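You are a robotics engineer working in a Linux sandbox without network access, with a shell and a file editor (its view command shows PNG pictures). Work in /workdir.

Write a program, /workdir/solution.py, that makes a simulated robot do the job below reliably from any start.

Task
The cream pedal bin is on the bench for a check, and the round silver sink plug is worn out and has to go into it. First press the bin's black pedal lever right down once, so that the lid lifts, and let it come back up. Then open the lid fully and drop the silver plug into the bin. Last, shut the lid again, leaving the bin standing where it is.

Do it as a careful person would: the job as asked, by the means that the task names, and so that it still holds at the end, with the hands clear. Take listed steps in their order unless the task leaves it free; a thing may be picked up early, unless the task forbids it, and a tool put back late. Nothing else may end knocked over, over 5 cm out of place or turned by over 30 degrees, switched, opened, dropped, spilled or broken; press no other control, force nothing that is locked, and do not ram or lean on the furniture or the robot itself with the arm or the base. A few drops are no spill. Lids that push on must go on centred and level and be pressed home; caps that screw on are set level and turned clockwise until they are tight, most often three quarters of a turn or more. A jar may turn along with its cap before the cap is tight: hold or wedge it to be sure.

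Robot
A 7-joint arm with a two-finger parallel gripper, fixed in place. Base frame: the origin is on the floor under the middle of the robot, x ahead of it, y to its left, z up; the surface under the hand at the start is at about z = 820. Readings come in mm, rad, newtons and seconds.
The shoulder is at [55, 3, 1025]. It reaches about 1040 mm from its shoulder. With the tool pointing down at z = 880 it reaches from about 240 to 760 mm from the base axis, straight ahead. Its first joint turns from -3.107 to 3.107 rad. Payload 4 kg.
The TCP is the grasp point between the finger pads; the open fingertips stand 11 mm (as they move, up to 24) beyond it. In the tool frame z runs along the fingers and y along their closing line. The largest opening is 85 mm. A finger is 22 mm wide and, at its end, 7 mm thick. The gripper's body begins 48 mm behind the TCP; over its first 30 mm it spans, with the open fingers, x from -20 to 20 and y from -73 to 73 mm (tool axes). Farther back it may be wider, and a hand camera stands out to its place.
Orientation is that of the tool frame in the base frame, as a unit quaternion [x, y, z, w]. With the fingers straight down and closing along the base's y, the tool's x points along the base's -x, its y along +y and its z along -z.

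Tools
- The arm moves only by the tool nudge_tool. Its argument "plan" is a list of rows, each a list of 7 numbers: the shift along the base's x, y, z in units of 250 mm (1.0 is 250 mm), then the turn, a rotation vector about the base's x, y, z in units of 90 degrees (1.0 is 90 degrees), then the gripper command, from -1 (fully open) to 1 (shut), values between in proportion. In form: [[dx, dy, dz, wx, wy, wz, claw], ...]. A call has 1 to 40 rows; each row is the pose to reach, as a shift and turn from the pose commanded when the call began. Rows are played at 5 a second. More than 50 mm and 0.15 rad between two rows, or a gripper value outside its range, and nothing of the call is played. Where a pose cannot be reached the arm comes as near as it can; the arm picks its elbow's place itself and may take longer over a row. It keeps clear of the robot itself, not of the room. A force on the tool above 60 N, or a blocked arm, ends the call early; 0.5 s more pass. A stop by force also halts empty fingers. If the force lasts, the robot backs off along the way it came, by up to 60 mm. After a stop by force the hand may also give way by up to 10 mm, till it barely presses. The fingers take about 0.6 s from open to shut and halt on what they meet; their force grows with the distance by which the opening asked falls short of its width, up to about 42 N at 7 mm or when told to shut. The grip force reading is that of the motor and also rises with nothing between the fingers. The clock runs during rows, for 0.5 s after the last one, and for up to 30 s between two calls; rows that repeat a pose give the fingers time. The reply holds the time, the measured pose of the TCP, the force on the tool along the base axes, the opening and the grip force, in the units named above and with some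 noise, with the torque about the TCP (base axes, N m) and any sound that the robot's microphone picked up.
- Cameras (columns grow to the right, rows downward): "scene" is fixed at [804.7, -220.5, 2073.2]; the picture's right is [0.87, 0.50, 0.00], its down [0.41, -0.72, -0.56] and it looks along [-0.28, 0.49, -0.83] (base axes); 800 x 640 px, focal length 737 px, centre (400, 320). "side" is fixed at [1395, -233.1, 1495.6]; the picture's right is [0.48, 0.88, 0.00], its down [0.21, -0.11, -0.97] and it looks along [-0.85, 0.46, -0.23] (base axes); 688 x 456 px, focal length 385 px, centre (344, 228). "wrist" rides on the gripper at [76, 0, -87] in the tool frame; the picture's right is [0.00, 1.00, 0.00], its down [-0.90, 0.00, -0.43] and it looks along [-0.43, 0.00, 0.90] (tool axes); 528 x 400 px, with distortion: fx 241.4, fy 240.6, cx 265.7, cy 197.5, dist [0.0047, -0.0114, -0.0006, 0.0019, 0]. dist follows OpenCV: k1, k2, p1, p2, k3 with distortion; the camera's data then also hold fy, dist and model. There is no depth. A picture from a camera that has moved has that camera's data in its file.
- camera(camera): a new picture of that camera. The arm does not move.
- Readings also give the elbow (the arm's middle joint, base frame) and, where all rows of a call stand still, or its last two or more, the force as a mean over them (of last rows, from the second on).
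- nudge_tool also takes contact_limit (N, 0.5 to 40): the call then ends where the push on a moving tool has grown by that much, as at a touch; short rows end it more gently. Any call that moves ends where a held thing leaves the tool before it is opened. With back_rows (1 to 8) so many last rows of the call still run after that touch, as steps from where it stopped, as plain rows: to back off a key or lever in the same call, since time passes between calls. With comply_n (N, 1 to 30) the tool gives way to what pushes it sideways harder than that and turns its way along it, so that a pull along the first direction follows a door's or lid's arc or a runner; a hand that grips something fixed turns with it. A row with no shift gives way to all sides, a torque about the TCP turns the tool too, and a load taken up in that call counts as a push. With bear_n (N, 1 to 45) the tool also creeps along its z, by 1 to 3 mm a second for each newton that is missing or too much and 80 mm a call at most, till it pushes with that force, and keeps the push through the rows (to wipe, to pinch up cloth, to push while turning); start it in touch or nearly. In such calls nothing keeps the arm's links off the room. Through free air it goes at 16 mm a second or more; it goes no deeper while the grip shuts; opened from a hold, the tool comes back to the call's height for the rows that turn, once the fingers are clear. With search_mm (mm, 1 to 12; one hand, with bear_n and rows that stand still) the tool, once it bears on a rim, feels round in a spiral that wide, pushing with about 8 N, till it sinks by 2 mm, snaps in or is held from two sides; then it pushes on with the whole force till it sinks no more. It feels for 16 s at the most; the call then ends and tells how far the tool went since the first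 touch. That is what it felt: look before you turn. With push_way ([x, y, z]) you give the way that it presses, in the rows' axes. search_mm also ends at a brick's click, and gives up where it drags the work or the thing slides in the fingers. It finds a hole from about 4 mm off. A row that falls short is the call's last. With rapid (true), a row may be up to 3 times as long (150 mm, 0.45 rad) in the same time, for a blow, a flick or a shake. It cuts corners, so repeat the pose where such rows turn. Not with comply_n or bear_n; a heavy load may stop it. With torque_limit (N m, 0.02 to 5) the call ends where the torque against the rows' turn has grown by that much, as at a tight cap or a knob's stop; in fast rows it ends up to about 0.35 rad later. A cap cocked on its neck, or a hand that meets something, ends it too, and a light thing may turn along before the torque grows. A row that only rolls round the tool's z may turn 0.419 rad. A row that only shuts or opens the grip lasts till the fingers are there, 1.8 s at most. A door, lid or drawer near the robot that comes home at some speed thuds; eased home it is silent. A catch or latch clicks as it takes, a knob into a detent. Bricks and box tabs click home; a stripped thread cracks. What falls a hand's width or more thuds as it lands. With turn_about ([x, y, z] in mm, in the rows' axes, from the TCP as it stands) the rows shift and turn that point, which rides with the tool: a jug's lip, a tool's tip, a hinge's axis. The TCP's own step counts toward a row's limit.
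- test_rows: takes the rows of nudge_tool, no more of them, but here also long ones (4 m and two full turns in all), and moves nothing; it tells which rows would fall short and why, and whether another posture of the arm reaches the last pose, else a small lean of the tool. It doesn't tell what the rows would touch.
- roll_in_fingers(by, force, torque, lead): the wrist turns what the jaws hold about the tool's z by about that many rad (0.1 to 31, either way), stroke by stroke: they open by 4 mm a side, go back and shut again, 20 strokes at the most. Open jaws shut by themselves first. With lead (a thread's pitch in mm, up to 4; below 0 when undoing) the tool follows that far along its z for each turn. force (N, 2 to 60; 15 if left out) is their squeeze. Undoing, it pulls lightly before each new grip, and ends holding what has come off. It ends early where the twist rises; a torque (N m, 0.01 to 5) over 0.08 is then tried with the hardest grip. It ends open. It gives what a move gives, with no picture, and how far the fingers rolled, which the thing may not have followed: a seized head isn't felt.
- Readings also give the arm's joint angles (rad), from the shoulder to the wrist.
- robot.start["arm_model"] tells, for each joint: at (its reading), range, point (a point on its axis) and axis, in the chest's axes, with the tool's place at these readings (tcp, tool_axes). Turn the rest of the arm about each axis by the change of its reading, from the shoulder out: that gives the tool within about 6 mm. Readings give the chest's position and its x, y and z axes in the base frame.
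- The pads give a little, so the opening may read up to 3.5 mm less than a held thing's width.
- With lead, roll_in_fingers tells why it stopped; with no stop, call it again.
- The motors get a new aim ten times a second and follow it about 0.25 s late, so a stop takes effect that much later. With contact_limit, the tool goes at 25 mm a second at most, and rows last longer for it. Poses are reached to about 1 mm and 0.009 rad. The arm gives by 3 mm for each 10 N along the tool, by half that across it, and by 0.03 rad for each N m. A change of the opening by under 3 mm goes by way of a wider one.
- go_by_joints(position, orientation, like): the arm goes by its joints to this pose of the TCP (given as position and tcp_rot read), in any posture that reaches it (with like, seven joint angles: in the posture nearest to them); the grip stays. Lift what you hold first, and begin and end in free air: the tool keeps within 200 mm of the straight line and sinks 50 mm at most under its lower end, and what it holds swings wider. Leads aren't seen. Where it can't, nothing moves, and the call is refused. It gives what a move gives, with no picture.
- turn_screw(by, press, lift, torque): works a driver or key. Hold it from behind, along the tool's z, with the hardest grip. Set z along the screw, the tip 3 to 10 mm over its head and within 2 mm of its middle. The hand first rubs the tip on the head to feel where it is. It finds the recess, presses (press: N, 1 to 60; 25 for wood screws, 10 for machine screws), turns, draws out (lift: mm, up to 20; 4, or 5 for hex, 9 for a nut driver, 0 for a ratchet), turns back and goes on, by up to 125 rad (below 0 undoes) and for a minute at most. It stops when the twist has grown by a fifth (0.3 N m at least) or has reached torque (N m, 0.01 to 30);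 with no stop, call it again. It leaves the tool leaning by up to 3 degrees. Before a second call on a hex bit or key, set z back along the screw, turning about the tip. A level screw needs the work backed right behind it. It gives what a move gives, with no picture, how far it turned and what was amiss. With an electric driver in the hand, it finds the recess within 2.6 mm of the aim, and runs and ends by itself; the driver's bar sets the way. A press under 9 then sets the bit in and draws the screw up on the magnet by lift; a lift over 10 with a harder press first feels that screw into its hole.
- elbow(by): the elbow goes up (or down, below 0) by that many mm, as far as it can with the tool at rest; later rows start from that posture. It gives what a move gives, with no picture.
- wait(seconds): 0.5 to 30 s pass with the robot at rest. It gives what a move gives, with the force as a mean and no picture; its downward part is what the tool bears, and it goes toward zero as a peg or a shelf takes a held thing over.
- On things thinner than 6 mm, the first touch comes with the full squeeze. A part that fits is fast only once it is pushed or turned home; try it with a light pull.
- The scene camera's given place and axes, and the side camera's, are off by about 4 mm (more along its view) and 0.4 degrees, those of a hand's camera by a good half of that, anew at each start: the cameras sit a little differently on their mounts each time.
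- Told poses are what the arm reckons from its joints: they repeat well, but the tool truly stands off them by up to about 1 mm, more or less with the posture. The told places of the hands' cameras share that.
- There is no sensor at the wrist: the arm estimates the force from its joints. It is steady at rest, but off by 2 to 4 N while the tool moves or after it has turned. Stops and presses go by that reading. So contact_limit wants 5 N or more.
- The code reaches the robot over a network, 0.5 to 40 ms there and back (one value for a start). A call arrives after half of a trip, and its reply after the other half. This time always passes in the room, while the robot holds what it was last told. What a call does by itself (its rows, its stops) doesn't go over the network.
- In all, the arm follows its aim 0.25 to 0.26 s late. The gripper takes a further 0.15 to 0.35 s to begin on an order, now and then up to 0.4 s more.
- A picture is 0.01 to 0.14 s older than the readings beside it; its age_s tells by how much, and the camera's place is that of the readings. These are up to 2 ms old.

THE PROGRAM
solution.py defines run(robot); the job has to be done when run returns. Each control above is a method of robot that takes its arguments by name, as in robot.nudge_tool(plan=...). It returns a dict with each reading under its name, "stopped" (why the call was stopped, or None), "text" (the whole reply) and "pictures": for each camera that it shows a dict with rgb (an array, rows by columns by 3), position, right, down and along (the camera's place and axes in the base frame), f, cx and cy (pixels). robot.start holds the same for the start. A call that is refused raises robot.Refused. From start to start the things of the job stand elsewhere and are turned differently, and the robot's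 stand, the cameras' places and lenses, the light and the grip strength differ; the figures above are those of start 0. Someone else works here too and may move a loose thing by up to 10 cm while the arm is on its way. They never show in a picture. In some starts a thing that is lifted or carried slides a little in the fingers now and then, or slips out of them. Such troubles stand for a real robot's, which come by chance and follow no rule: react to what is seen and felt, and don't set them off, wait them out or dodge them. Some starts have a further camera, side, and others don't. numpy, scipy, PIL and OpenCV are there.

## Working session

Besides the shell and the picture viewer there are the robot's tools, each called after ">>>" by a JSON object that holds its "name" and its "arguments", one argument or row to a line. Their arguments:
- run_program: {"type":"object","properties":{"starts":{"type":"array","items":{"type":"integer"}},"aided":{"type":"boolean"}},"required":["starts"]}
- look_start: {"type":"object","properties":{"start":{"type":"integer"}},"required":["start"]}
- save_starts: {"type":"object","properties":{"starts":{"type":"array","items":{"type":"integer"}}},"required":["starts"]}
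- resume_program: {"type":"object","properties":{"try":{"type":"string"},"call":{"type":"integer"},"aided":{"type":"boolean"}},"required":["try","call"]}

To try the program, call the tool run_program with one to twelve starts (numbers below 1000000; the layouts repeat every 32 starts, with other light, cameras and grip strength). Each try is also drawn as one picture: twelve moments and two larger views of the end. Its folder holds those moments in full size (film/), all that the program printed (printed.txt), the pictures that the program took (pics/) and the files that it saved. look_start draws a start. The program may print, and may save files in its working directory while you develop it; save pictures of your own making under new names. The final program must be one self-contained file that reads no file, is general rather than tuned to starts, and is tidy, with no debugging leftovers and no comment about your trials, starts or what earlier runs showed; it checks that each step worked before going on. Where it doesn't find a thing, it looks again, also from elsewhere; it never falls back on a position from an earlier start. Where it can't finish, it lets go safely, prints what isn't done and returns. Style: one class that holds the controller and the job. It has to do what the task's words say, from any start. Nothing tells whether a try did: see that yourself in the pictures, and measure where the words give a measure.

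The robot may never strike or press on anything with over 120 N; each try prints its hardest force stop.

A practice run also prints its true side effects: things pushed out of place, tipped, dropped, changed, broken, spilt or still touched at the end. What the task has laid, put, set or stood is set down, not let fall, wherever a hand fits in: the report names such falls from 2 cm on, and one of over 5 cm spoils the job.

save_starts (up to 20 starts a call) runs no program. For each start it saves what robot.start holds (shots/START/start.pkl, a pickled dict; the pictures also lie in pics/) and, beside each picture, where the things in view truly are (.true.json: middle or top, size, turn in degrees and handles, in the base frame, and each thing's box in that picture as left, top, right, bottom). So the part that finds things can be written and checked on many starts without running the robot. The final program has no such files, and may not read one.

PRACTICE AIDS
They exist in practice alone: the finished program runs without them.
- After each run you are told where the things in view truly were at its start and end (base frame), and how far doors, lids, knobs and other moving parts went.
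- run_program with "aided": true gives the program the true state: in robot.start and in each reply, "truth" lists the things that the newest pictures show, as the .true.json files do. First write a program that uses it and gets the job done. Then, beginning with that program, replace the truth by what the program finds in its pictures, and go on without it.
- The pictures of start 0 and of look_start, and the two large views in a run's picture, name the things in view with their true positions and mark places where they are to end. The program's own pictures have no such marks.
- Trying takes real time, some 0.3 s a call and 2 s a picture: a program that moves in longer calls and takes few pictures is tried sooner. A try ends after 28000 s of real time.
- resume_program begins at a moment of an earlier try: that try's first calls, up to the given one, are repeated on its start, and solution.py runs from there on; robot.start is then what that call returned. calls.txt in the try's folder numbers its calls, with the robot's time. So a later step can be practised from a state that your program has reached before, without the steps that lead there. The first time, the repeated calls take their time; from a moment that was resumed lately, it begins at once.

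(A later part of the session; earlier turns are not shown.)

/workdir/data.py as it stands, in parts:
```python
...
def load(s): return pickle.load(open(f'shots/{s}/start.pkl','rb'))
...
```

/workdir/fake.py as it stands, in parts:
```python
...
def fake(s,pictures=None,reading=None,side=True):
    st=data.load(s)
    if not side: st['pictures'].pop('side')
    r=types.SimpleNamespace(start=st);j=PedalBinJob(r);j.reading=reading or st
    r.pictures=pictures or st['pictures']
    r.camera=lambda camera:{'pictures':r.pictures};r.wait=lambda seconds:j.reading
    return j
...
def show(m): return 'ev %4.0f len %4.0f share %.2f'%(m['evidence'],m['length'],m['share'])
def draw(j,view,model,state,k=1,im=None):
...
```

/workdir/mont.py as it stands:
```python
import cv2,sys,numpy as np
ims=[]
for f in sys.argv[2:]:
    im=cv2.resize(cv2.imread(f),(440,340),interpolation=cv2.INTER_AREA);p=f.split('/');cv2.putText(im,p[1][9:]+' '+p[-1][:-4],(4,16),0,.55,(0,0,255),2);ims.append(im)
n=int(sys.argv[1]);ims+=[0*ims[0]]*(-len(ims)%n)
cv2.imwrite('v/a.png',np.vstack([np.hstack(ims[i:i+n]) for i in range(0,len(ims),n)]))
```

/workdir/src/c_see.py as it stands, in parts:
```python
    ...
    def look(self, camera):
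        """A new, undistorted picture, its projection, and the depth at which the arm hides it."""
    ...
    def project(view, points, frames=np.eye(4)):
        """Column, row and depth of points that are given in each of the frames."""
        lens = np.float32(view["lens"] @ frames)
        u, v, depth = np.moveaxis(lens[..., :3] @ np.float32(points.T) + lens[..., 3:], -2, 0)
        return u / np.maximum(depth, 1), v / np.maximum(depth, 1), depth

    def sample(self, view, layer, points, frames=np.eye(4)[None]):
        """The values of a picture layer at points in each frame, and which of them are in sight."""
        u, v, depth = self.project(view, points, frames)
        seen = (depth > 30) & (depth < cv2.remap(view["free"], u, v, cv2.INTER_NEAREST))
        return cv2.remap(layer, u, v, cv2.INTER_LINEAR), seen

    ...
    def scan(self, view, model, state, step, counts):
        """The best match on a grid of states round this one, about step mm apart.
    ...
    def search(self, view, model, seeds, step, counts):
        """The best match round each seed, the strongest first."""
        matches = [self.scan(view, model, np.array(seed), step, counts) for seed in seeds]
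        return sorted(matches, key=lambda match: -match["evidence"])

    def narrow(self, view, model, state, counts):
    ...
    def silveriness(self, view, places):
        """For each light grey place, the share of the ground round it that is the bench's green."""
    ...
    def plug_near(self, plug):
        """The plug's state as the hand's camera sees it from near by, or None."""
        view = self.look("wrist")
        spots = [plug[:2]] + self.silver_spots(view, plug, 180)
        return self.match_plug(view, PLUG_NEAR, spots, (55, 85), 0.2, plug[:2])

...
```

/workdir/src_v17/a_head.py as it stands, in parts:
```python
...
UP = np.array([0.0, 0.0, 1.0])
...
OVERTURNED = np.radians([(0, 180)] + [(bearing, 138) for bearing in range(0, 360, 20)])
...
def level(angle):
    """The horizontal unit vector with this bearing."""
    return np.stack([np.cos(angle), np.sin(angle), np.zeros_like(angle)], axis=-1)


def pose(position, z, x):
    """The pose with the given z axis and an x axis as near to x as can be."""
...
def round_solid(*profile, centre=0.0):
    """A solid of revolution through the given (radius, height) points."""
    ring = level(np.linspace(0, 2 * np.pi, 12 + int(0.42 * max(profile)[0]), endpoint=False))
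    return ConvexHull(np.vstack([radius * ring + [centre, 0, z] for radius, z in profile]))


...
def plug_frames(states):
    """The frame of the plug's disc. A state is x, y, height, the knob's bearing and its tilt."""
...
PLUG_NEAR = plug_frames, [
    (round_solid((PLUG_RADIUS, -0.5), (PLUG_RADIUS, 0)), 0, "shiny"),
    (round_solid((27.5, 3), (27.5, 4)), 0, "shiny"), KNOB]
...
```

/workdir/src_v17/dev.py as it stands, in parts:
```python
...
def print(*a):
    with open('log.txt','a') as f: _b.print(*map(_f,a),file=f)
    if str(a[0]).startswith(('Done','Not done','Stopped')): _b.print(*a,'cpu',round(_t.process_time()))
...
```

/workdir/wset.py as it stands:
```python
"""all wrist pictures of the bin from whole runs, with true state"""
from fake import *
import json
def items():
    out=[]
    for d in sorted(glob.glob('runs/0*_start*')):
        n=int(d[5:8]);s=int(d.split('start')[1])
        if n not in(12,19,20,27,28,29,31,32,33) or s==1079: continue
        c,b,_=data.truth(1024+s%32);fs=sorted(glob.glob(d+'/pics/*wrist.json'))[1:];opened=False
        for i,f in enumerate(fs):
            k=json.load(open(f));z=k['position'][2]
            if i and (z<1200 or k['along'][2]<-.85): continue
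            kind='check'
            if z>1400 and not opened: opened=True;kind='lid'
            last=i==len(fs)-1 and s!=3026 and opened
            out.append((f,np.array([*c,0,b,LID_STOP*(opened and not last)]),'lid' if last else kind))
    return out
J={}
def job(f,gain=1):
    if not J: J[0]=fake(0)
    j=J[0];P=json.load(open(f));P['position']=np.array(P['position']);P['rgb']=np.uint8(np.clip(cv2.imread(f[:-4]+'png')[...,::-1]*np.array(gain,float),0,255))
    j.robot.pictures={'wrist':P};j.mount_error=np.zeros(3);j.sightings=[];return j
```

View /workdir/v/a.png

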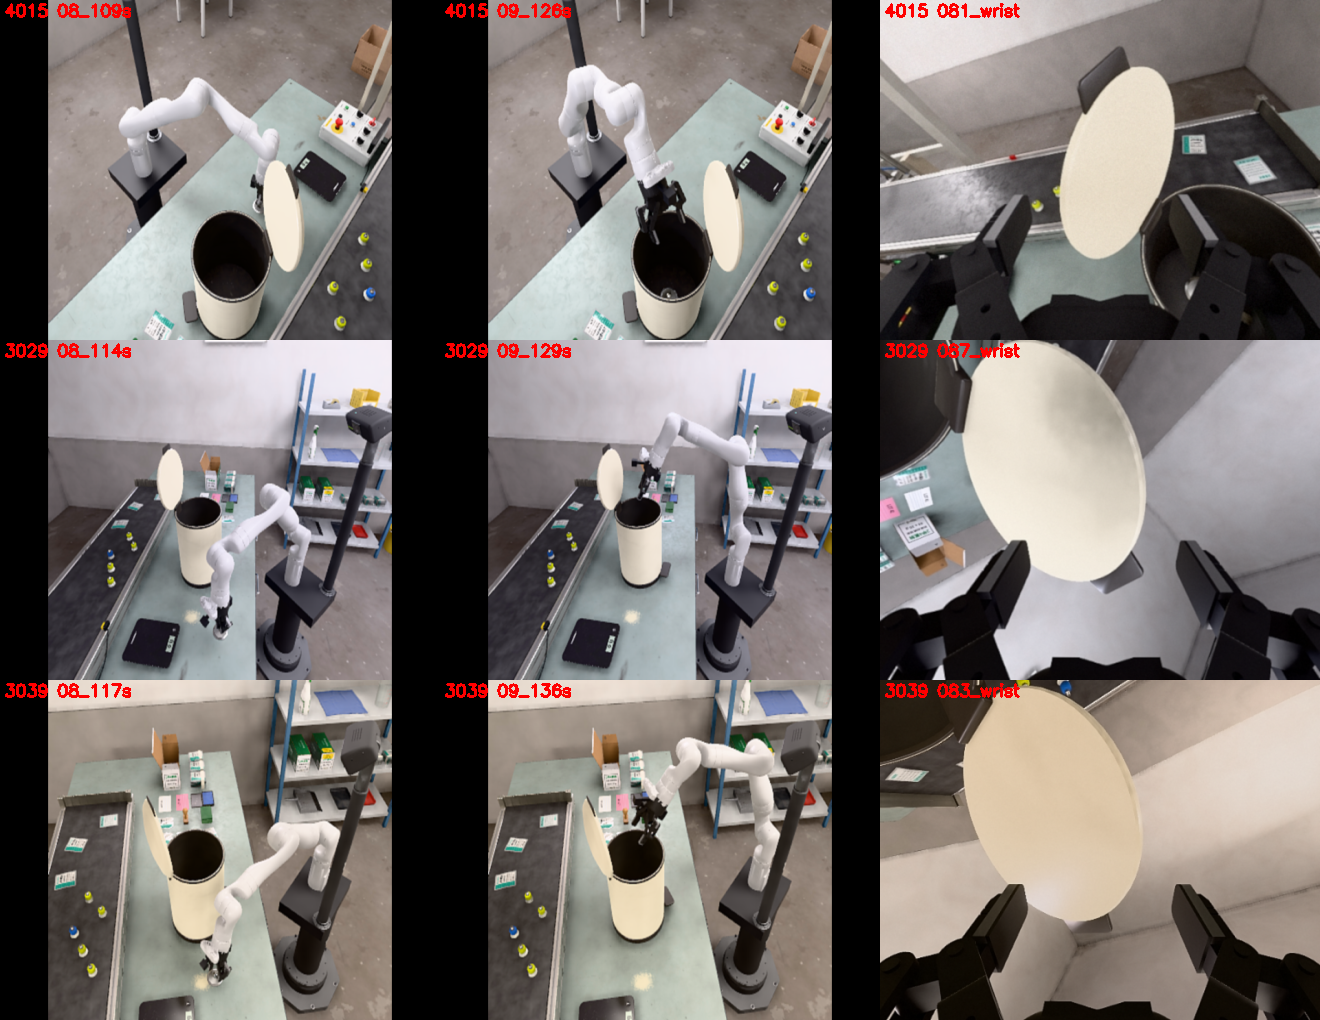

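>>> {"name": "run_program", "arguments": {
  "starts": [1093,1008,1105,1039,1004,1092,1027,1023,1013,1015,1103,1056],
  "aided": false
}}

```text
start 1093: the program ran to its end; ended at 229 s after 116 calls; force stops 0; side effects: none; picture: runs/037_start1093/film.png
truly, at the start (base frame, mm): pedal middle [640.0, 255.0, 859.0], turned to -0.0 degrees (shut 0.0, open 6.0); pedal bin lid middle [748.0, 153.0, 1183.0], turned to -0.0 degrees (shut 0.0, open 94.0); plug middle [307.0, 365.0, 833.0], turned 0.0 degrees; pedal bin middle [749.0, 152.0, 992.0], turned -133.0 degrees; weed killer sachet middle [605.0, -225.0, 823.0], turned 13.0 degrees; weed killer sachet middle [730.0, -220.0, 823.0], turned 7.0 degrees; sponge middle [600.0, -350.0, 836.0]; rubber stamp middle [725.0, -340.0, 859.0], turned -90.0 degrees; tool drawer middle [462.0, -212.0, 701.0], slid to 0.0 (shut 0.0, open 340.0)
truly, at the end (base frame, mm): pedal middle [640.0, 255.0, 859.0], turned to -0.0 degrees (shut 0.0, open 6.0); pedal bin lid middle [748.0, 153.0, 1183.0], turned to -0.0 degrees (shut 0.0, open 94.0); plug middle [749.0, 148.0, 857.0], turned -28.0 degrees; pedal bin middle [749.0, 152.0, 992.0], turned -133.0 degrees
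truly, parts that move: pedal turns from 0 (shut) to 6 (open) degrees: -0 at the start, -0 to 6.5 on the way, -0 at the end; pedal bin lid turns from 0 (shut) to 94 (open) degrees: -0 at the start, -0 to 94 on the way, -0 at the end; tool drawer slides from 0 (shut) to 340 (open) mm: 0 at the start, 0 to 0 on the way, 0 at the end; spares drawer slides from 0 (shut) to 340 (open) mm: 0 at the start, 0 to 0 on the way, 0 at the end; check scale tare button slides from 0 (shut) to 2 (open) mm: -0 at the start, -0 to -0 on the way, -0 at the end
Done.

start 1008: the program ran to its end; ended at 165 s after 72 calls; force stops 0; side effects: none; picture: runs/037_start1008/film.png
truly, at the start (base frame, mm): pedal middle [659.0, 225.0, 859.0], turned to -0.0 degrees (shut 0.0, open 6.0); pedal bin lid middle [776.0, 133.0, 1183.0], turned to -0.0 degrees (shut 0.0, open 94.0); plug middle [474.0, 315.0, 833.0], turned 37.0 degrees; pedal bin middle [777.0, 132.0, 992.0], turned -128.0 degrees; weed killer sachet middle [655.0, -221.0, 823.0], turned 13.0 degrees; sponge middle [650.0, -346.0, 836.0]; weed killer sachet middle [780.0, -216.0, 823.0], turned 7.0 degrees
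truly, at the end (base frame, mm): pedal middle [659.0, 225.0, 859.0], turned to -0.0 degrees (shut 0.0, open 6.0); pedal bin lid middle [776.0, 133.0, 1183.0], turned to -0.0 degrees (shut 0.0, open 94.0); plug middle [778.0, 131.0, 857.0], turned 10.0 degrees; pedal bin middle [777.0, 132.0, 992.0], turned -128.0 degrees
truly, parts that move: pedal turns from 0 (shut) to 6 (open) degrees: -0 at the start, -0 to 6.5 on the way, -0 at the end; pedal bin lid turns from 0 (shut) to 94 (open) degrees: -0 at the start, -0 to 94 on the way, -0 at the end; spares drawer slides from 0 (shut) to 340 (open) mm: 0 at the start, 0 to 0 on the way, 0 at the end; check scale tare button slides from 0 (shut) to 2 (open) mm: -0 at the start, -0 to -0 on the way, -0 at the end
Done.

start 1105: the program ran to its end; ended at 189 s after 89 calls; force stops 0; side effects: none; picture: runs/037_start1105/film.png
truly, at the start (base frame, mm): pedal middle [658.0, 56.0, 859.0], turned to -0.0 degrees (shut 0.0, open 6.0); pedal bin lid middle [704.0, -86.0, 1183.0], turned to -0.0 degrees (shut 0.0, open 94.0); plug middle [298.0, 105.0, 833.0], turned 1.0 degrees; pedal bin middle [704.0, -87.0, 992.0], turned -162.0 degrees; spares drawer middle [412.0, 68.0, 701.0], slid to 0.0 (shut 0.0, open 340.0)
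truly, at the end (base frame, mm): pedal middle [659.0, 56.0, 859.0], turned to -0.0 degrees (shut 0.0, open 6.0); pedal bin lid middle [704.0, -86.0, 1183.0], turned to -0.0 degrees (shut 0.0, open 94.0); plug middle [702.0, -83.0, 857.0], turned -84.0 degrees; pedal bin middle [704.0, -87.0, 992.0], turned -162.0 degrees
truly, parts that move: pedal turns from 0 (shut) to 6 (open) degrees: -0 at the start, -0 to 6.5 on the way, -0 at the end; pedal bin lid turns from 0 (shut) to 94 (open) degrees: -0 at the start, -0 to 94 on the way, -0 at the end; spares drawer slides from 0 (shut) to 340 (open) mm: 0 at the start, 0 to 0 on the way, 0 at the end; check scale tare button slides from 0 (shut) to 2 (open) mm: -0 at the start, -0 to -0 on the way, -0 at the end
Done.

start 1039: the program ran to its end; ended at 163 s after 74 calls; force stops 0; side effects: none; picture: runs/037_start1039/film.png
truly, at the start (base frame, mm): pedal middle [705.0, -274.0, 859.0], turned to -0.0 degrees (shut 0.0, open 6.0); pedal bin lid middle [793.0, -154.0, 1183.0], turned to -0.0 degrees (shut 0.0, open 94.0); plug middle [667.0, 221.0, 833.0], turned 168.0 degrees; pedal bin middle [794.0, -153.0, 992.0], turned -36.0 degrees
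truly, at the end (base frame, mm): pedal middle [705.0, -274.0, 859.0], turned to -0.0 degrees (shut 0.0, open 6.0); pedal bin lid middle [794.0, -154.0, 1183.0], turned to -0.0 degrees (shut 0.0, open 94.0); plug middle [796.0, -151.0, 857.0], turned 126.0 degrees; pedal bin middle [794.0, -153.0, 992.0], turned -36.0 degrees
truly, parts that move: pedal turns from 0 (shut) to 6 (open) degrees: -0 at the start, -0 to 6.5 on the way, -0 at the end; pedal bin lid turns from 0 (shut) to 94 (open) degrees: -0 at the start, -0 to 94 on the way, -0 at the end; tool drawer slides from 0 (shut) to 340 (open) mm: 0 at the start, 0 to 0 on the way, 0 at the end; check scale tare button slides from 0 (shut) to 2 (open) mm: -0 at the start, -0 to -0 on the way, -0 at the end
Done.

start 1004: the program ran to its end; ended at 157 s after 72 calls; force stops 0; side effects: none; picture: runs/037_start1004/film.png
truly, at the start (base frame, mm): pedal middle [621.0, -169.0, 859.0], turned to -0.0 degrees (shut 0.0, open 6.0); pedal bin lid middle [652.0, -315.0, 1183.0], turned to -0.0 degrees (shut 0.0, open 94.0); plug middle [788.0, 119.0, 833.0], turned -163.0 degrees; pedal bin middle [653.0, -316.0, 992.0], turned -168.0 degrees
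truly, at the end (base frame, mm): pedal middle [622.0, -169.0, 859.0], turned to -0.0 degrees (shut 0.0, open 6.0); pedal bin lid middle [652.0, -315.0, 1183.0], turned to -0.0 degrees (shut 0.0, open 94.0); plug middle [652.0, -315.0, 857.0], turned 145.0 degrees; pedal bin middle [653.0, -316.0, 992.0], turned -168.0 degrees
truly, parts that move: pedal turns from 0 (shut) to 6 (open) degrees: -0 at the start, -0 to 6.5 on the way, -0 at the end; pedal bin lid turns from 0 (shut) to 94 (open) degrees: -0 at the start, -0 to 94 on the way, -0 at the end; spares drawer slides from 0 (shut) to 340 (open) mm: 0 at the start, 0 to 0 on the way, 0 at the end; tool drawer slides from 0 (shut) to 340 (open) mm: 0 at the start, 0 to 0 on the way, 0 at the end
Done.

start 1092: the program ran to its end; ended at 187 s after 90 calls; force stops 0; side effects: none; picture: runs/037_start1092/film.png
truly, at the start (base frame, mm): pedal middle [643.0, 39.0, 859.0], turned to -0.0 degrees (shut 0.0, open 6.0); pedal bin lid middle [791.0, 55.0, 1183.0], turned to -0.0 degrees (shut 0.0, open 94.0); plug middle [451.0, 250.0, 833.0], turned 3.0 degrees; pedal bin middle [792.0, 55.0, 992.0], turned -84.0 degrees
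truly, at the end (base frame, mm): pedal middle [643.0, 39.0, 859.0], turned to -0.0 degrees (shut 0.0, open 6.0); pedal bin lid middle [791.0, 55.0, 1183.0], turned to -0.0 degrees (shut 0.0, open 94.0); plug middle [793.0, 55.0, 857.0], turned -32.0 degrees; pedal bin middle [792.0, 55.0, 992.0], turned -84.0 degrees
truly, parts that move: pedal turns from 0 (shut) to 6 (open) degrees: -0 at the start, -0 to 6.5 on the way, -0 at the end; pedal bin lid turns from 0 (shut) to 94 (open) degrees: -0 at the start, -0 to 94 on the way, -0 at the end; spares drawer slides from 0 (shut) to 340 (open) mm: 0 at the start, 0 to 0 on the way, 0 at the end; check scale tare button slides from 0 (shut) to 2 (open) mm: -0 at the start, -0 to -0 on the way, -0 at the end; emergency stop slides from 0 (shut) to 8 (open) mm: 0 at the start, 0 to 0 on the way, 0 at the end
Done.

start 1027: the program ran to its end; ended at 185 s after 88 calls; force stops 0; side effects: none; picture: runs/037_start1027/film.png
truly, at the start (base frame, mm): pedal middle [774.0, -33.0, 859.0], turned to -0.0 degrees (shut 0.0, open 6.0); pedal bin lid middle [802.0, -179.0, 1183.0], turned to -0.0 degrees (shut 0.0, open 94.0); plug middle [455.0, 154.0, 833.0], turned -93.0 degrees; pedal bin middle [802.0, -180.0, 992.0], turned -169.0 degrees
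truly, at the end (base frame, mm): pedal middle [774.0, -33.0, 859.0], turned to -0.0 degrees (shut 0.0, open 6.0); pedal bin lid middle [802.0, -179.0, 1183.0], turned to -0.0 degrees (shut 0.0, open 94.0); plug middle [798.0, -184.0, 857.0], turned -124.0 degrees; pedal bin middle [802.0, -180.0, 992.0], turned -169.0 degrees
truly, parts that move: pedal turns from 0 (shut) to 6 (open) degrees: -0 at the start, -0 to 6.5 on the way, -0 at the end; pedal bin lid turns from 0 (shut) to 94 (open) degrees: -0 at the start, -0 to 94 on the way, -0 at the end; spares drawer slides from 0 (shut) to 340 (open) mm: 0 at the start, 0 to 0 on the way, 0 at the end; check scale tare button slides from 0 (shut) to 2 (open) mm: -0 at the start, -0 to -0 on the way, -0 at the end; emergency stop slides from 0 (shut) to 8 (open) mm: 0 at the start, 0 to 0 on the way, 0 at the end; belt stop button slides from 0 (shut) to 4 (open) mm: -0 at the start, -0 to -0 on the way, -0 at the end; belt direction switch turns from 0 (shut) to 60 (open) degrees: 0 at the start, 0 to 0 on the way, 0 at the end; count reset button slides from 0 (shut) to 4 (open) mm: -0 at the start, -0 to -0 on the way, -0 at the end
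Done.

start 1023: the program ran to its end; ended at 432 s after 233 calls; force stops 0; side effects: none; picture: runs/037_start1023/film.png
truly, at the start (base frame, mm): pedal middle [346.0, 442.0, 859.0], turned to -0.0 degrees (shut 0.0, open 6.0); pedal bin lid middle [409.0, 577.0, 1183.0], turned to -0.0 degrees (shut 0.0, open 94.0); plug middle [184.0, 731.0, 833.0], turned -35.0 degrees; pedal bin middle [409.0, 578.0, 992.0], turned -25.0 degrees
truly, at the end (base frame, mm): pedal middle [346.0, 442.0, 859.0], turned to -0.0 degrees (shut 0.0, open 6.0); pedal bin lid middle [409.0, 577.0, 1183.0], turned to -0.0 degrees (shut 0.0, open 94.0); plug middle [187.0, 673.0, 837.0], turned -78.0 degrees; pedal bin middle [410.0, 578.0, 992.0], turned -25.0 degrees
truly, parts that move: pedal turns from 0 (shut) to 6 (open) degrees: -0 at the start, -0 to 6.5 on the way, -0 at the end; pedal bin lid turns from 0 (shut) to 94 (open) degrees: -0 at the start, -0 to 94 on the way, -0 at the end; spares drawer slides from 0 (shut) to 340 (open) mm: 0 at the start, 0 to 0 on the way, 0 at the end; check scale tare button slides from 0 (shut) to 2 (open) mm: -0 at the start, -0 to -0 on the way, -0 at the end; A-marked end flap turns from 0 (shut) to 150 (open) degrees: 110 at the start, 110 to 110 on the way, 110 at the end
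Stopped: the plug is not seen within reach, nor in the bin.
Not done: drop the plug into the bin.

start 1013: the program ran to its end; ended at 169 s after 72 calls; force stops 0; side effects: none; picture: runs/037_start1013/film.png
truly, at the start (base frame, mm): pedal middle [425.0, -222.0, 859.0], turned to -0.0 degrees (shut 0.0, open 6.0); pedal bin lid middle [516.0, -340.0, 1183.0], turned to -0.0 degrees (shut 0.0, open 94.0); plug middle [656.0, 31.0, 833.0], turned -94.0 degrees; pedal bin middle [516.0, -341.0, 992.0], turned -142.0 degrees
truly, at the end (base frame, mm): pedal middle [425.0, -222.0, 859.0], turned to -0.0 degrees (shut 0.0, open 6.0); pedal bin lid middle [516.0, -340.0, 1183.0], turned to -0.0 degrees (shut 0.0, open 94.0); pedal bin middle [516.0, -341.0, 992.0], turned -142.0 degrees
truly, parts that move: pedal turns from 0 (shut) to 6 (open) degrees: -0 at the start, -0 to 6.5 on the way, -0 at the end; pedal bin lid turns from 0 (shut) to 94 (open) degrees: -0 at the start, -0 to 94 on the way, -0 at the end; spares drawer slides from 0 (shut) to 340 (open) mm: 0 at the start, 0 to 0 on the way, 0 at the end; check scale tare button slides from 0 (shut) to 2 (open) mm: -0 at the start, -0 to -0 on the way, -0 at the end; emergency stop slides from 0 (shut) to 8 (open) mm: 0 at the start, 0 to 0 on the way, 0 at the end
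Done.

start 1015: the program ran to its end; ended at 167 s after 71 calls; force stops 0; side effects: none; picture: runs/037_start1015/film.png
truly, at the start (base frame, mm): pedal middle [388.0, -413.0, 859.0], turned to -0.0 degrees (shut 0.0, open 6.0); pedal bin lid middle [528.0, -465.0, 1183.0], turned to -0.0 degrees (shut 0.0, open 94.0); plug middle [751.0, -314.0, 833.0], turned -34.0 degrees; pedal bin middle [529.0, -465.0, 992.0], turned -110.0 degrees
truly, at the end (base frame, mm): pedal middle [388.0, -414.0, 859.0], turned to -0.0 degrees (shut 0.0, open 6.0); pedal bin lid middle [528.0, -465.0, 1183.0], turned to -0.0 degrees (shut 0.0, open 94.0); plug middle [523.0, -461.0, 857.0], turned -48.0 degrees; pedal bin middle [529.0, -465.0, 992.0], turned -110.0 degrees
truly, parts that move: pedal turns from 0 (shut) to 6 (open) degrees: -0 at the start, -0 to 6.5 on the way, -0 at the end; pedal bin lid turns from 0 (shut) to 94 (open) degrees: -0 at the start, -0 to 94 on the way, -0 at the end; spares drawer slides from 0 (shut) to 340 (open) mm: 0 at the start, 0 to 0 on the way, 0 at the end; tool drawer slides from 0 (shut) to 340 (open) mm: 0 at the start, 0 to 0 on the way, 0 at the end; check scale tare button slides from 0 (shut) to 2 (open) mm: -0 at the start, -0 to -0 on the way, -0 at the end
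Done.

start 1103: the program ran to its end; ended at 157 s after 73 calls; force stops 0; side effects: none; picture: runs/037_start1103/film.png
truly, at the start (base frame, mm): pedal middle [705.0, -274.0, 859.0], turned to -0.0 degrees (shut 0.0, open 6.0); pedal bin lid middle [793.0, -154.0, 1183.0], turned to -0.0 degrees (shut 0.0, open 94.0); plug middle [667.0, 221.0, 833.0], turned 168.0 degrees; pedal bin middle [794.0, -153.0, 992.0], turned -36.0 degrees
truly, at the end (base frame, mm): pedal middle [705.0, -274.0, 859.0], turned to -0.0 degrees (shut 0.0, open 6.0); pedal bin lid middle [794.0, -154.0, 1183.0], turned to -0.0 degrees (shut 0.0, open 94.0); plug middle [792.0, -150.0, 857.0], turned 127.0 degrees; pedal bin middle [794.0, -153.0, 992.0], turned -36.0 degrees
truly, parts that move: pedal turns from 0 (shut) to 6 (open) degrees: -0 at the start, -0 to 6.5 on the way, -0 at the end; pedal bin lid turns from 0 (shut) to 94 (open) degrees: -0 at the start, -0 to 94 on the way, -0 at the end; tool drawer slides from 0 (shut) to 340 (open) mm: 0 at the start, 0 to 0 on the way, 0 at the end; spares drawer slides from 0 (shut) to 340 (open) mm: 0 at the start, 0 to 0 on the way, 0 at the end; check scale tare button slides from 0 (shut) to 2 (open) mm: -0 at the start, -0 to -0 on the way, -0 at the end
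Done.

start 1056: the program ran to its end; ended at 159 s after 71 calls; force stops 0; side effects: none; picture: runs/037_start1056/film.png
truly, at the start (base frame, mm): pedal middle [663.0, 73.0, 859.0], turned to -0.0 degrees (shut 0.0, open 6.0); pedal bin lid middle [681.0, 221.0, 1183.0], turned to -0.0 degrees (shut 0.0, open 94.0); plug middle [502.0, 639.0, 833.0], turned -146.0 degrees; pedal bin middle [681.0, 222.0, 992.0], turned -7.0 degrees; weed killer sachet middle [655.0, -109.0, 823.0], turned 13.0 degrees; sponge middle [650.0, -234.0, 836.0]
truly, at the end (base frame, mm): pedal middle [663.0, 73.0, 859.0], turned to -0.0 degrees (shut 0.0, open 6.0); pedal bin lid middle [681.0, 221.0, 1183.0], turned to -0.0 degrees (shut 0.0, open 94.0); plug middle [677.0, 221.0, 857.0], turned 175.0 degrees; pedal bin middle [681.0, 222.0, 992.0], turned -7.0 degrees
truly, parts that move: pedal turns from 0 (shut) to 6 (open) degrees: -0 at the start, -0 to 6.5 on the way, -0 at the end; pedal bin lid turns from 0 (shut) to 94 (open) degrees: -0 at the start, -0 to 94 on the way, -0 at the end; spares drawer slides from 0 (shut) to 340 (open) mm: 0 at the start, 0 to 0 on the way, 0 at the end; tool drawer slides from 0 (shut) to 340 (open) mm: 0 at the start, 0 to 0 on the way, 0 at the end; check scale tare button slides from 0 (shut) to 2 (open) mm: -0 at the start, -0 to -0 on the way, -0 at the end; emergency stop slides from 0 (shut) to 8 (open) mm: 0 at the start, 0 to 0 on the way, 0 at the end; belt stop button slides from 0 (shut) to 4 (open) mm: -0 at the start, -0 to -0 on the way, -0 at the end; count reset button slides from 0 (shut) to 4 (open) mm: -0 at the start, -0 to -0 on the way, -0 at the end
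Done.
```

```bash
cd /workdir && R=runs/037_start1023; ls $R/pics | grep png | tr '\n' ' '; sed -n 38,100p $R/calls.txt | awk '{printf "%s:%s ",$1,substr($4,1,4)}'; python mont.py 4 $(ls $R/pics/*.png | sed -n 13,24p)
```

```text
000_scene.png 000_side.png 000_wrist.png 001_scene.png 009_wrist.png 018_scene.png 019_side.png 027_scene.png 028_side.png 037_wrist.png 048_wrist.png 049_scene.png 056_wrist.png 060_wrist.png 069_scene.png 076_wrist.png 079_wrist.png 088_scene.png 096_wrist.png 102_wrist.png 106_wrist.png 108_scene.png 110_wrist.png 111_side.png 118_wrist.png 119_scene.png 125_wrist.png 132_wrist.png 133_scene.png 141_wrist.png 142_scene.png 149_wrist.png 150_scene.png 158_wrist.png 164_wrist.png 165_scene.png 171_wrist.png 178_wrist.png 179_scene.png 187_wrist.png 188_scene.png 194_wrist.png 195_scene.png 201_wrist.png 202_scene.png 208_wrist.png 209_scene.png 215_wrist.png 216_scene.png 222_wrist.png 223_scene.png 229_wrist.png 230_scene.png 236_wrist.png 237_scene.png 239_wrist.png 245_wrist.png 252_wrist.png 261_wrist.png 262_scene.png 38:go_b 39:go_b 40:go_b 41:test 42:wait 43:came 44:nudg 45:wait 46:came 47:nudg 48:nudg 49:nudg 50:nudg 51:nudg 52:nudg 53:came 54:go_b 55:go_b 56:go_b 57:test 58:wait 59:came 60:nudg 61:wait 62:came 63:nudg 64:nudg 65:nudg 66:nudg 67:test 68:nudg 69:came 70:nudg 71:go_b 72:go_b 73:go_b 74:test 75:wait 76:came 77:go_b 78:go_b 79:go_b 80:test 81:wait 82:came 83:nudg 84:wait 85:came 86:nudg 87:came 88:wait 89:came 90:came 91:go_b 92:go_b 93:go_b 94:test 95:wait 96:came 97:came 98:go_b 99:go_b 100:go_b 
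```

View /workdir/v/a.png

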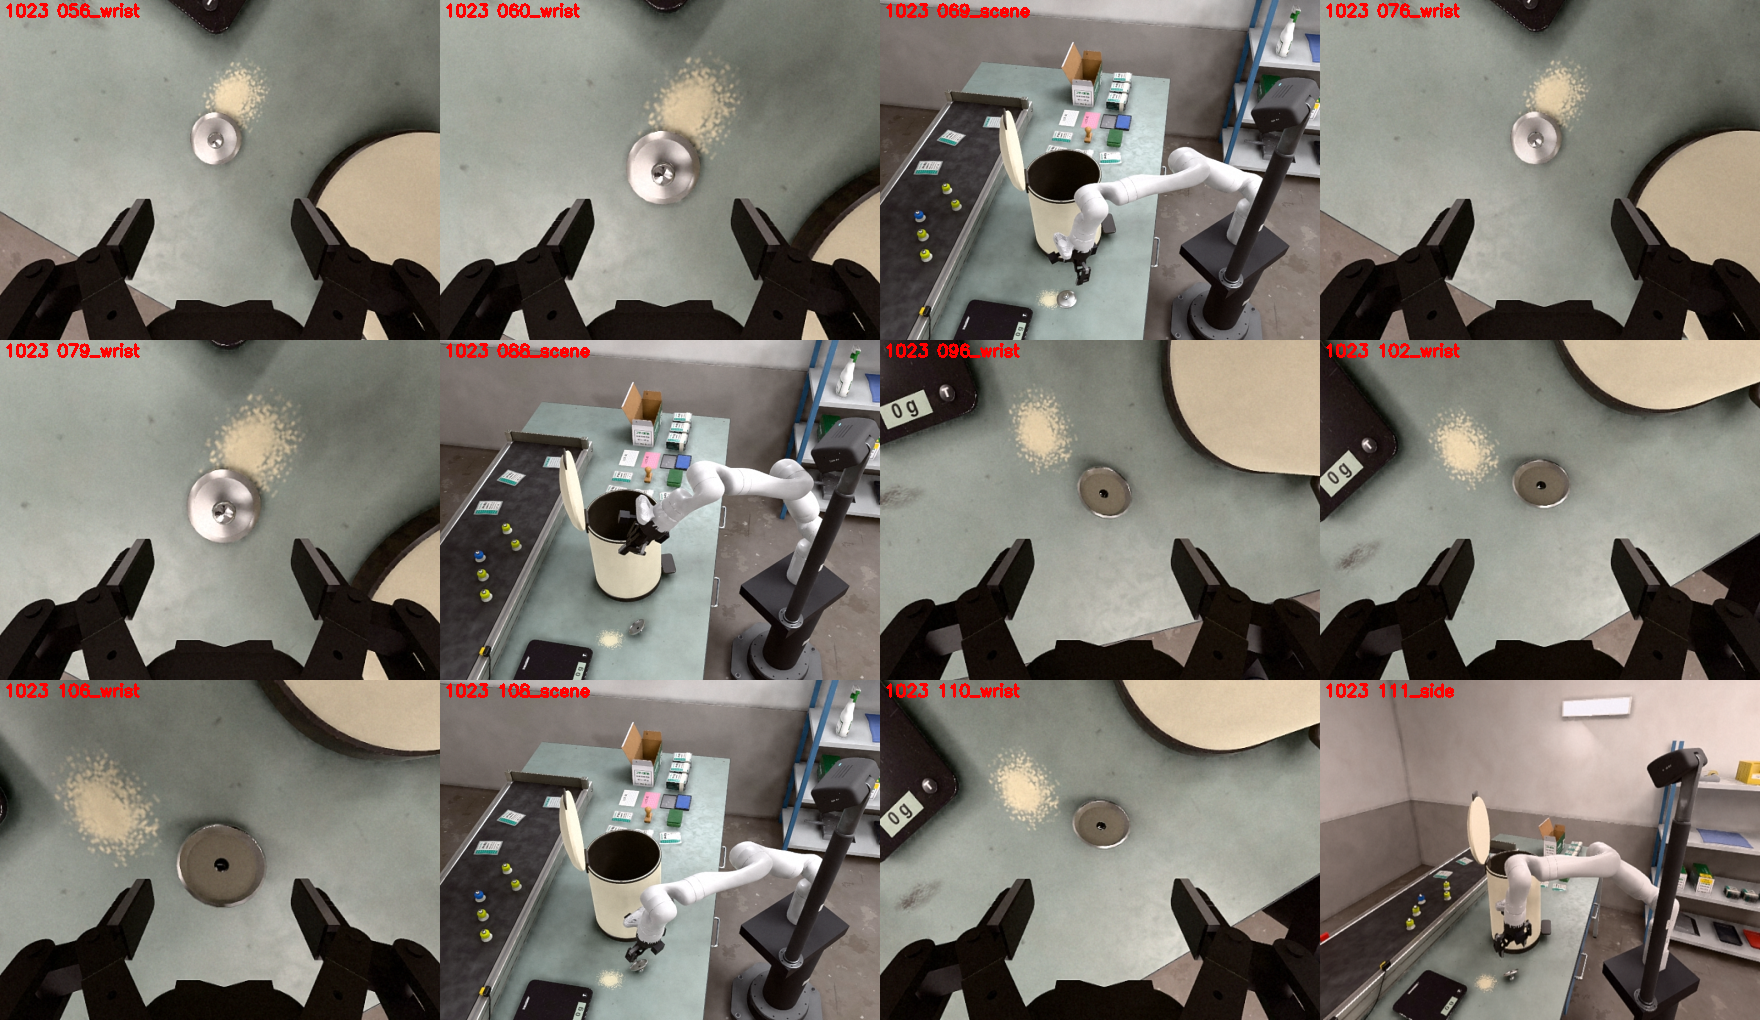

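```bash
cd /workdir && cat > t37.py <<'EOF'
from wset import *
np.set_printoptions(precision=2)
D='runs/037_start1023/pics/';ims=[]
for n in(96,102,106,110,125,158,171):
    j=job(D+'%03d_wrist.json'%n);j.bin=np.r_[409,578,np.radians(-115)];j.handled=True
    p=j.plug_near(np.r_[187,673,0,0,2.4]);view=j.look('wrist')
    print(n,'eye',view['eye'],'found',None if p is None else (p*[1,1,1,57.3,57.3]).round(0),round(j.best))
    ms=[j.narrow(view,PLUG_NEAR,m['state'],[1,1,0,1,1]) for m in j.search(view,PLUG_NEAR,[[187,673,0,*r] for r in OVERTURNED],3,[12,12,0,0,0])[:8]]
    ms.sort(key=lambda m:-m['evidence'])
    for m in ms[:8:2]: print('    ',show(m),(m['state']*[1,1,1,57.3,57.3]).round(0))
    m=j.narrow(view,PLUG_NEAR,j.scan(view,PLUG_NEAR,np.r_[187.,673,0,0,0],3,[12,12,0,0,0])['state'],[1,1,0,0,0]);print('     upright',show(m))
    c=plug_frames(ms[0]['state'][None])[0][:,:3,3];ring=level(np.linspace(0,2*np.pi,16,endpoint=False))
    col,seen=j.sample(view,np.log(view['rgb']+.05),np.vstack([20*ring,48*ring]),pose(c,UP,level(0.)));col[...,::2]-=col[...,1:2];d=np.median(col[0,:16],0)
    print('     silver',j.silveriness(view,c),'disc',d,'ground-disc',np.median(col[0,16:],0)-d)
    im=draw(j,view,PLUG_NEAR,ms[0]['state'] if p is None else p,3);u,v,_=j.project(view,c);u,v=int(u[0]*3),int(v[0]*3)
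    ims.append(cv2.resize(cv2.getRectSubPix(im,(420,420),(u,v)),(300,300),interpolation=cv2.INTER_AREA))
ims.append(0*ims[0]);cv2.imwrite('v/a.png',np.vstack([np.hstack(ims[:4]),np.hstack(ims[4:])]))
EOF
python t37.py
```

```text
96 eye [ 223.2  693.2 1077. ] found None 0
     ev   69 len  354 share 0.39 [193. 672.   0. 183. 138.]
     ev   57 len  351 share 0.36 [192. 669.   0.  16. 153.]
     ev   44 len  380 share 0.32 [191. 676.   0.  -2. 173.]
     ev   35 len  377 share 0.29 [198. 672.   0. 217. 154.]
     upright ev   40 len  447 share 0.29
     silver [0.06] disc [ 0.08 -0.08 -0.08] ground-disc [-0.12  0.3   0.11]
102 eye [ 219.3  675.7 1075.8] found [193. 671.   0. 180. 135.] 67
     ev   87 len  347 share 0.45 [193. 671.   0. 180. 135.]
     ev   68 len  347 share 0.40 [191. 670.   0.  22. 148.]
     ev   46 len  373 share 0.32 [194. 672.   0. 163. 153.]
     ev   39 len  348 share 0.31 [194. 676.   0. 221. 138.]
     upright ev   46 len  448 share 0.30
     silver [0.06] disc [ 0.09 -0.14 -0.09] ground-disc [-0.13  0.4   0.12]
106 eye [238.8 679.3 988. ] found None 0
     ev   72 len  377 share 0.39 [196. 672.   0. 153. 151.]
     ev   65 len  381 share 0.37 [196. 672.   0. 186. 151.]
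     ev   62 len  381 share 0.36 [196. 674.   0. 222. 157.]
     ev   59 len  384 share 0.35 [194. 672.   0. 204. 168.]
     upright ev    4 len  441 share 0.21
     silver [0.19] disc [ 0.1  -0.13 -0.07] ground-disc [-0.13  0.41  0.1 ]
110 eye [ 219.9  676.2 1076.3] found [193. 672.   0. 187. 136.] 63
     ev   83 len  350 share 0.44 [193. 672.   0. 187. 136.]
     ev   71 len  343 share 0.41 [190. 671.   0.  13. 147.]
     ev   62 len  348 share 0.38 [192. 669.   0. 382. 149.]
     ev   41 len  370 share 0.31 [195. 672.   0. 160. 150.]
     upright ev   49 len  447 share 0.31
     silver [0.] disc [ 0.09 -0.13 -0.09] ground-disc [-0.13  0.38  0.11]
125 eye [ 367.7  366.8 1363.8] found [192. 672.   0. 177. 135.] 56
     ev   76 len  350 share 0.41 [192. 672.   0. 177. 135.]
     ev   70 len  330 share 0.41 [190. 669.   0. 196. 135.]
     ev   57 len  368 share 0.35 [195. 667.   0. 101. 124.]
     ev   52 len  381 share 0.33 [196. 673.   0. 140. 142.]
     upright ev   14 len  416 share 0.23
     silver [0.81] disc [0.05 0.05 0.  ] ground-disc [-0.09  0.4   0.  ]
158 eye [ -36.6  550.1 1364.4] found None 0
     ev   46 len  326 share 0.34 [193. 670.   0. 178. 143.]
     ev   39 len  319 share 0.32 [172. 653.   0. 204. 132.]
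     ev   37 len  372 share 0.30 [186. 670.   0.   2. 176.]
     ev   37 len  383 share 0.30 [180. 672.   0.  17. 146.]
     upright ev   24 len  432 share 0.25
     silver [1.] disc [-0.03  0.04  0.  ] ground-disc [-0.07  0.23  0.  ]
171 eye [ 242.1  499.8 1362.7] found [193. 672.   0. 176. 139.] 57
     ev   77 len  348 share 0.42 [193. 672.   0. 176. 139.]
     ev   72 len  368 share 0.39 [195. 672.   0. 152. 145.]
     ev   71 len  369 share 0.39 [197. 670.   0. -12. 208.]
     ev   67 len  368 share 0.38 [196. 672.   0. 142. 142.]
     upright ev   38 len  439 share 0.29
     silver [1.] disc [ 0.   -0.07  0.  ] ground-disc [-0.09  0.44  0.02]
```

View /workdir/v/a.png

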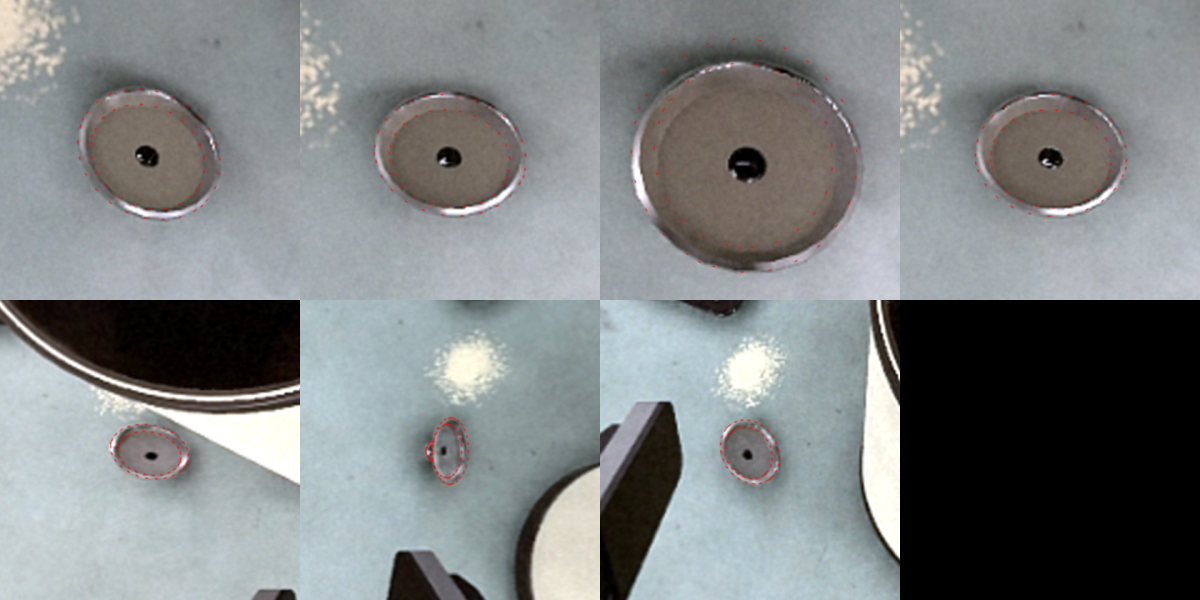

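```bash
cd /workdir && cat > pset.py <<'EOF'
"""near pictures of overturned plugs (with truth)"""
from wset import *
def pitems():
    out=[]
    for f in sorted(glob.glob('runs/*/p*plug_near.pkl')):
        r=pickle.load(open(f,'rb'));T={x['name']:x for x in r.get('truth') or []}
        if 'plug' in T and T['plug']['centre'][2]>834.5: out.append((f,np.array(T['plug']['centre'])))
    return out+[('runs/037_start1023/pics/%03d_wrist.json'%n,np.r_[187.,673,837]) for n in(96,102,106,118,132)]
def pjob(f):
    if f.endswith('json'): j=job(f);j.bin=np.r_[409,578,np.radians(-115)]
    else:
        r=pickle.load(open(f,'rb'))
        if not J: J[0]=fake(0)
        j=J[0];j.robot.pictures=r['pictures'];j.bin=r['bin'];j.mount_error=r['mount']
    j.handled=True;return j
def crop(j,view,state,c,n=150,model=None):
    u,v,d=j.project(view,c[None]);im=draw(j,view,model or PLUG_NEAR,state,3) if state is not None else cv2.resize(np.uint8(np.clip(view['rgb'][...,::-1]*125,0,255)),None,fx=3,fy=3)
    w=int(3*100*241/d[0]);return cv2.resize(cv2.getRectSubPix(im,(w,w),(int(u[0]*3),int(v[0]*3))),(n,n),interpolation=cv2.INTER_AREA)
def sheet(ims,n=10):
    ims=ims+[0*ims[0]]*(-len(ims)%n);cv2.imwrite('v/a.png',np.vstack([np.hstack(ims[i:i+n]) for i in range(0,len(ims),n)]))
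if __name__=='__main__':
    I=pitems();print(len(I),[f[5:22] for f,_ in I][::3]);ims=[]
    for f,c in I:
        j=pjob(f);ims.append(crop(j,j.look('wrist'),None,c,120))
    sheet(ims,12)
EOF
python pset.py
```

```text
51 ['016_start82/p10_w', '017_start67/p15_w', '017_start67/p20_w', '017_start67/p27_w', '017_start67/p32_w', '017_start68/p14_w', '017_start68/p18_w', '017_start68/p23_w', '017_start68/p27_w', '018_start68/p12_w', '018_start68/p15_w', '018_start68/p20_w', '018_start68/p25_w', '018_start71/p13_w', '030_start67/p14_w', '030_start68/p15_w', '037_start1023/pic']
```

View /workdir/v/a.png

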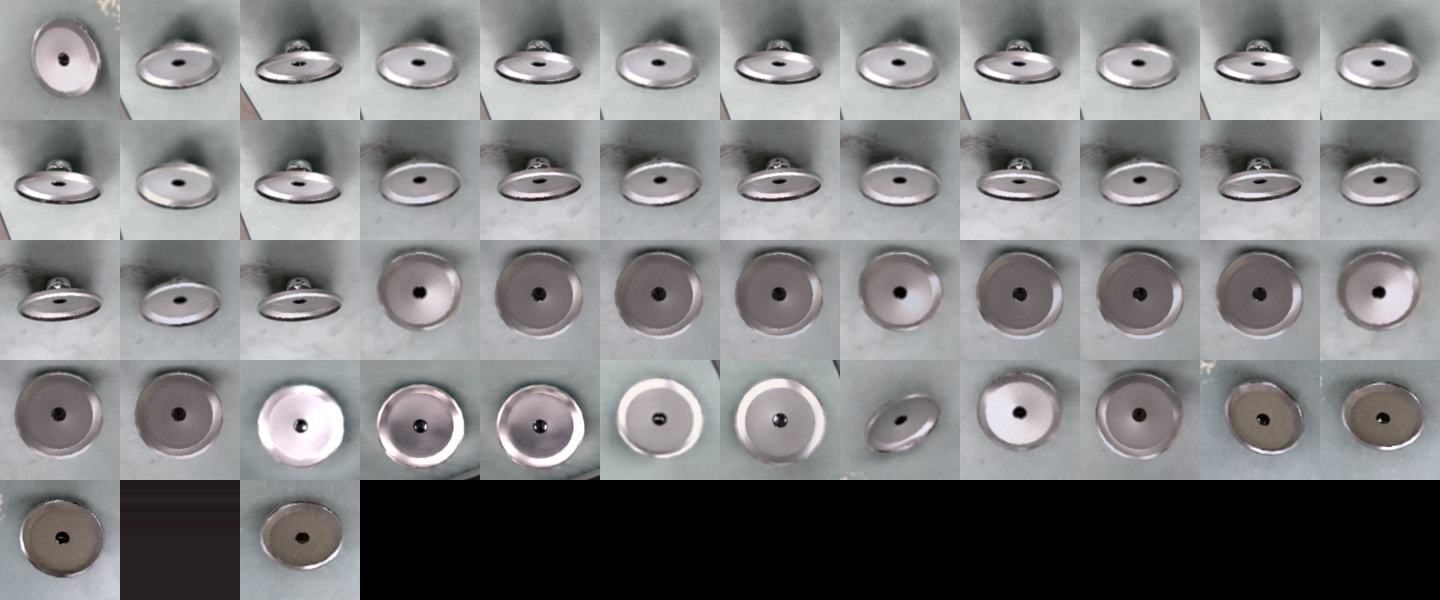

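```bash
cd /workdir && sed -i 's/106,118,132/106,132/' pset.py && cat > t38.py <<'EOF'
from pset import *
from multiprocessing import Pool
def under(hz,hr=5,ir=27.5,iz=3,R=34):
    return plug_frames,[(round_solid((R,-.5),(R,0)),0,'shiny'),(round_solid((ir,iz),(ir,iz+.5)),0,'shiny'),(round_solid((hr,hz),(hr,hz+.5)),0,'dark')]
V={'now':(PLUG_NEAR,0),'now+z':(PLUG_NEAR,1),'h3':(under(3),0),'h4.5':(under(4.5),0),'h6':(under(6),0),'h4.5z':(under(4.5),1),'h6z':(under(6),1),'r5.6':(under(4.5,5.6),1),'r4.4':(under(4.5,4.4),1)}
def one(a):
    f,c=a;j=pjob(f);view=j.look('wrist');out=[]
    for model,z in V.values():
        ms=[j.narrow(view,model,m['state'],[1,1,z,1,1]) for m in j.search(view,model,[[*c[:2],0,*r] for r in OVERTURNED],3,[6,6,0,0,0])[:8]]
        m=max(ms,key=lambda m:m['evidence']);out.append([m['evidence'],*m['state']])
    return out
if __name__=='__main__':
    I=pitems()
    with Pool(2) as P: A=np.array(P.map(one,I))
    for k,n in enumerate(V):
        t=np.degrees(np.arccos(np.cos(A[:,k,5])));flat=np.array([c[2]<836 for f,c in I])
        print('%-6s'%n,np.percentile(A[:,k,0],[0,10,50,90]),'1023',A[-4:,k,0],t[-4:],'tilt off>6:',(abs(t-138)>6).sum(),'z',np.percentile(A[:,k,3],[5,50,95]))
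EOF
time python t38.py
```

```text
now    [ 62.   80.2  95.  156.7] 1023 [69.2 86.9 72.2 62. ] [138.  135.  151.1 141.5] tilt off>6: 6 z [0. 0. 0.]
now+z  [ 55.6  81.6  94.  166.5] 1023 [71.3 86.9 75.1 55.6] [138.  135.  167.3 150.1] tilt off>6: 10 z [-2.5  0.   2.8]
h3     [ 77.4  82.4 111.1 170.3] 1023 [77.4 95.4 86.3 80.2] [138.  135.5 135.5 137.5] tilt off>6: 5 z [0. 0. 0.]
h4.5   [ 81.1  88.3 118.4 170.8] 1023 [81.1 96.6 86.8 97.4] [138.  135.5 134.  136.5] tilt off>6: 6 z [0. 0. 0.]
h6     [ 68.1  93.  105.6 169.1] 1023 [76.9 92.6 68.1 93. ] [137.  135.5 179.5 136.5] tilt off>6: 9 z [0. 0. 0.]
h4.5z  [ 80.8  93.9 122.4 176.6] 1023 [ 83.4  96.6 103.5  97.4] [138.  135.5 137.5 136.5] tilt off>6: 6 z [-3.   0.   2.8]
h6z    [ 77.4  94.6 106.3 176.2] 1023 [82.5 93.8 80.  94.7] [138.5 137.  155.2 137. ] tilt off>6: 9 z [-2.8  0.2  3. ]
r5.6   [ 79.7  93.3 128.1 183.3] 1023 [ 85.8  99.3 106.7  99.7] [139.  135.  138.5 136. ] tilt off>6: 4 z [-3.   0.   2.8]
r4.4   [ 79.7  92.9 119.2 171.4] 1023 [79.7 93.4 95.4 91.4] [138.  135.5 137.5 136.5] tilt off>6: 5 z [-3.   0.   2.5]
real	1m30.314s
user	2m17.051s
sys	0m0.858s
```

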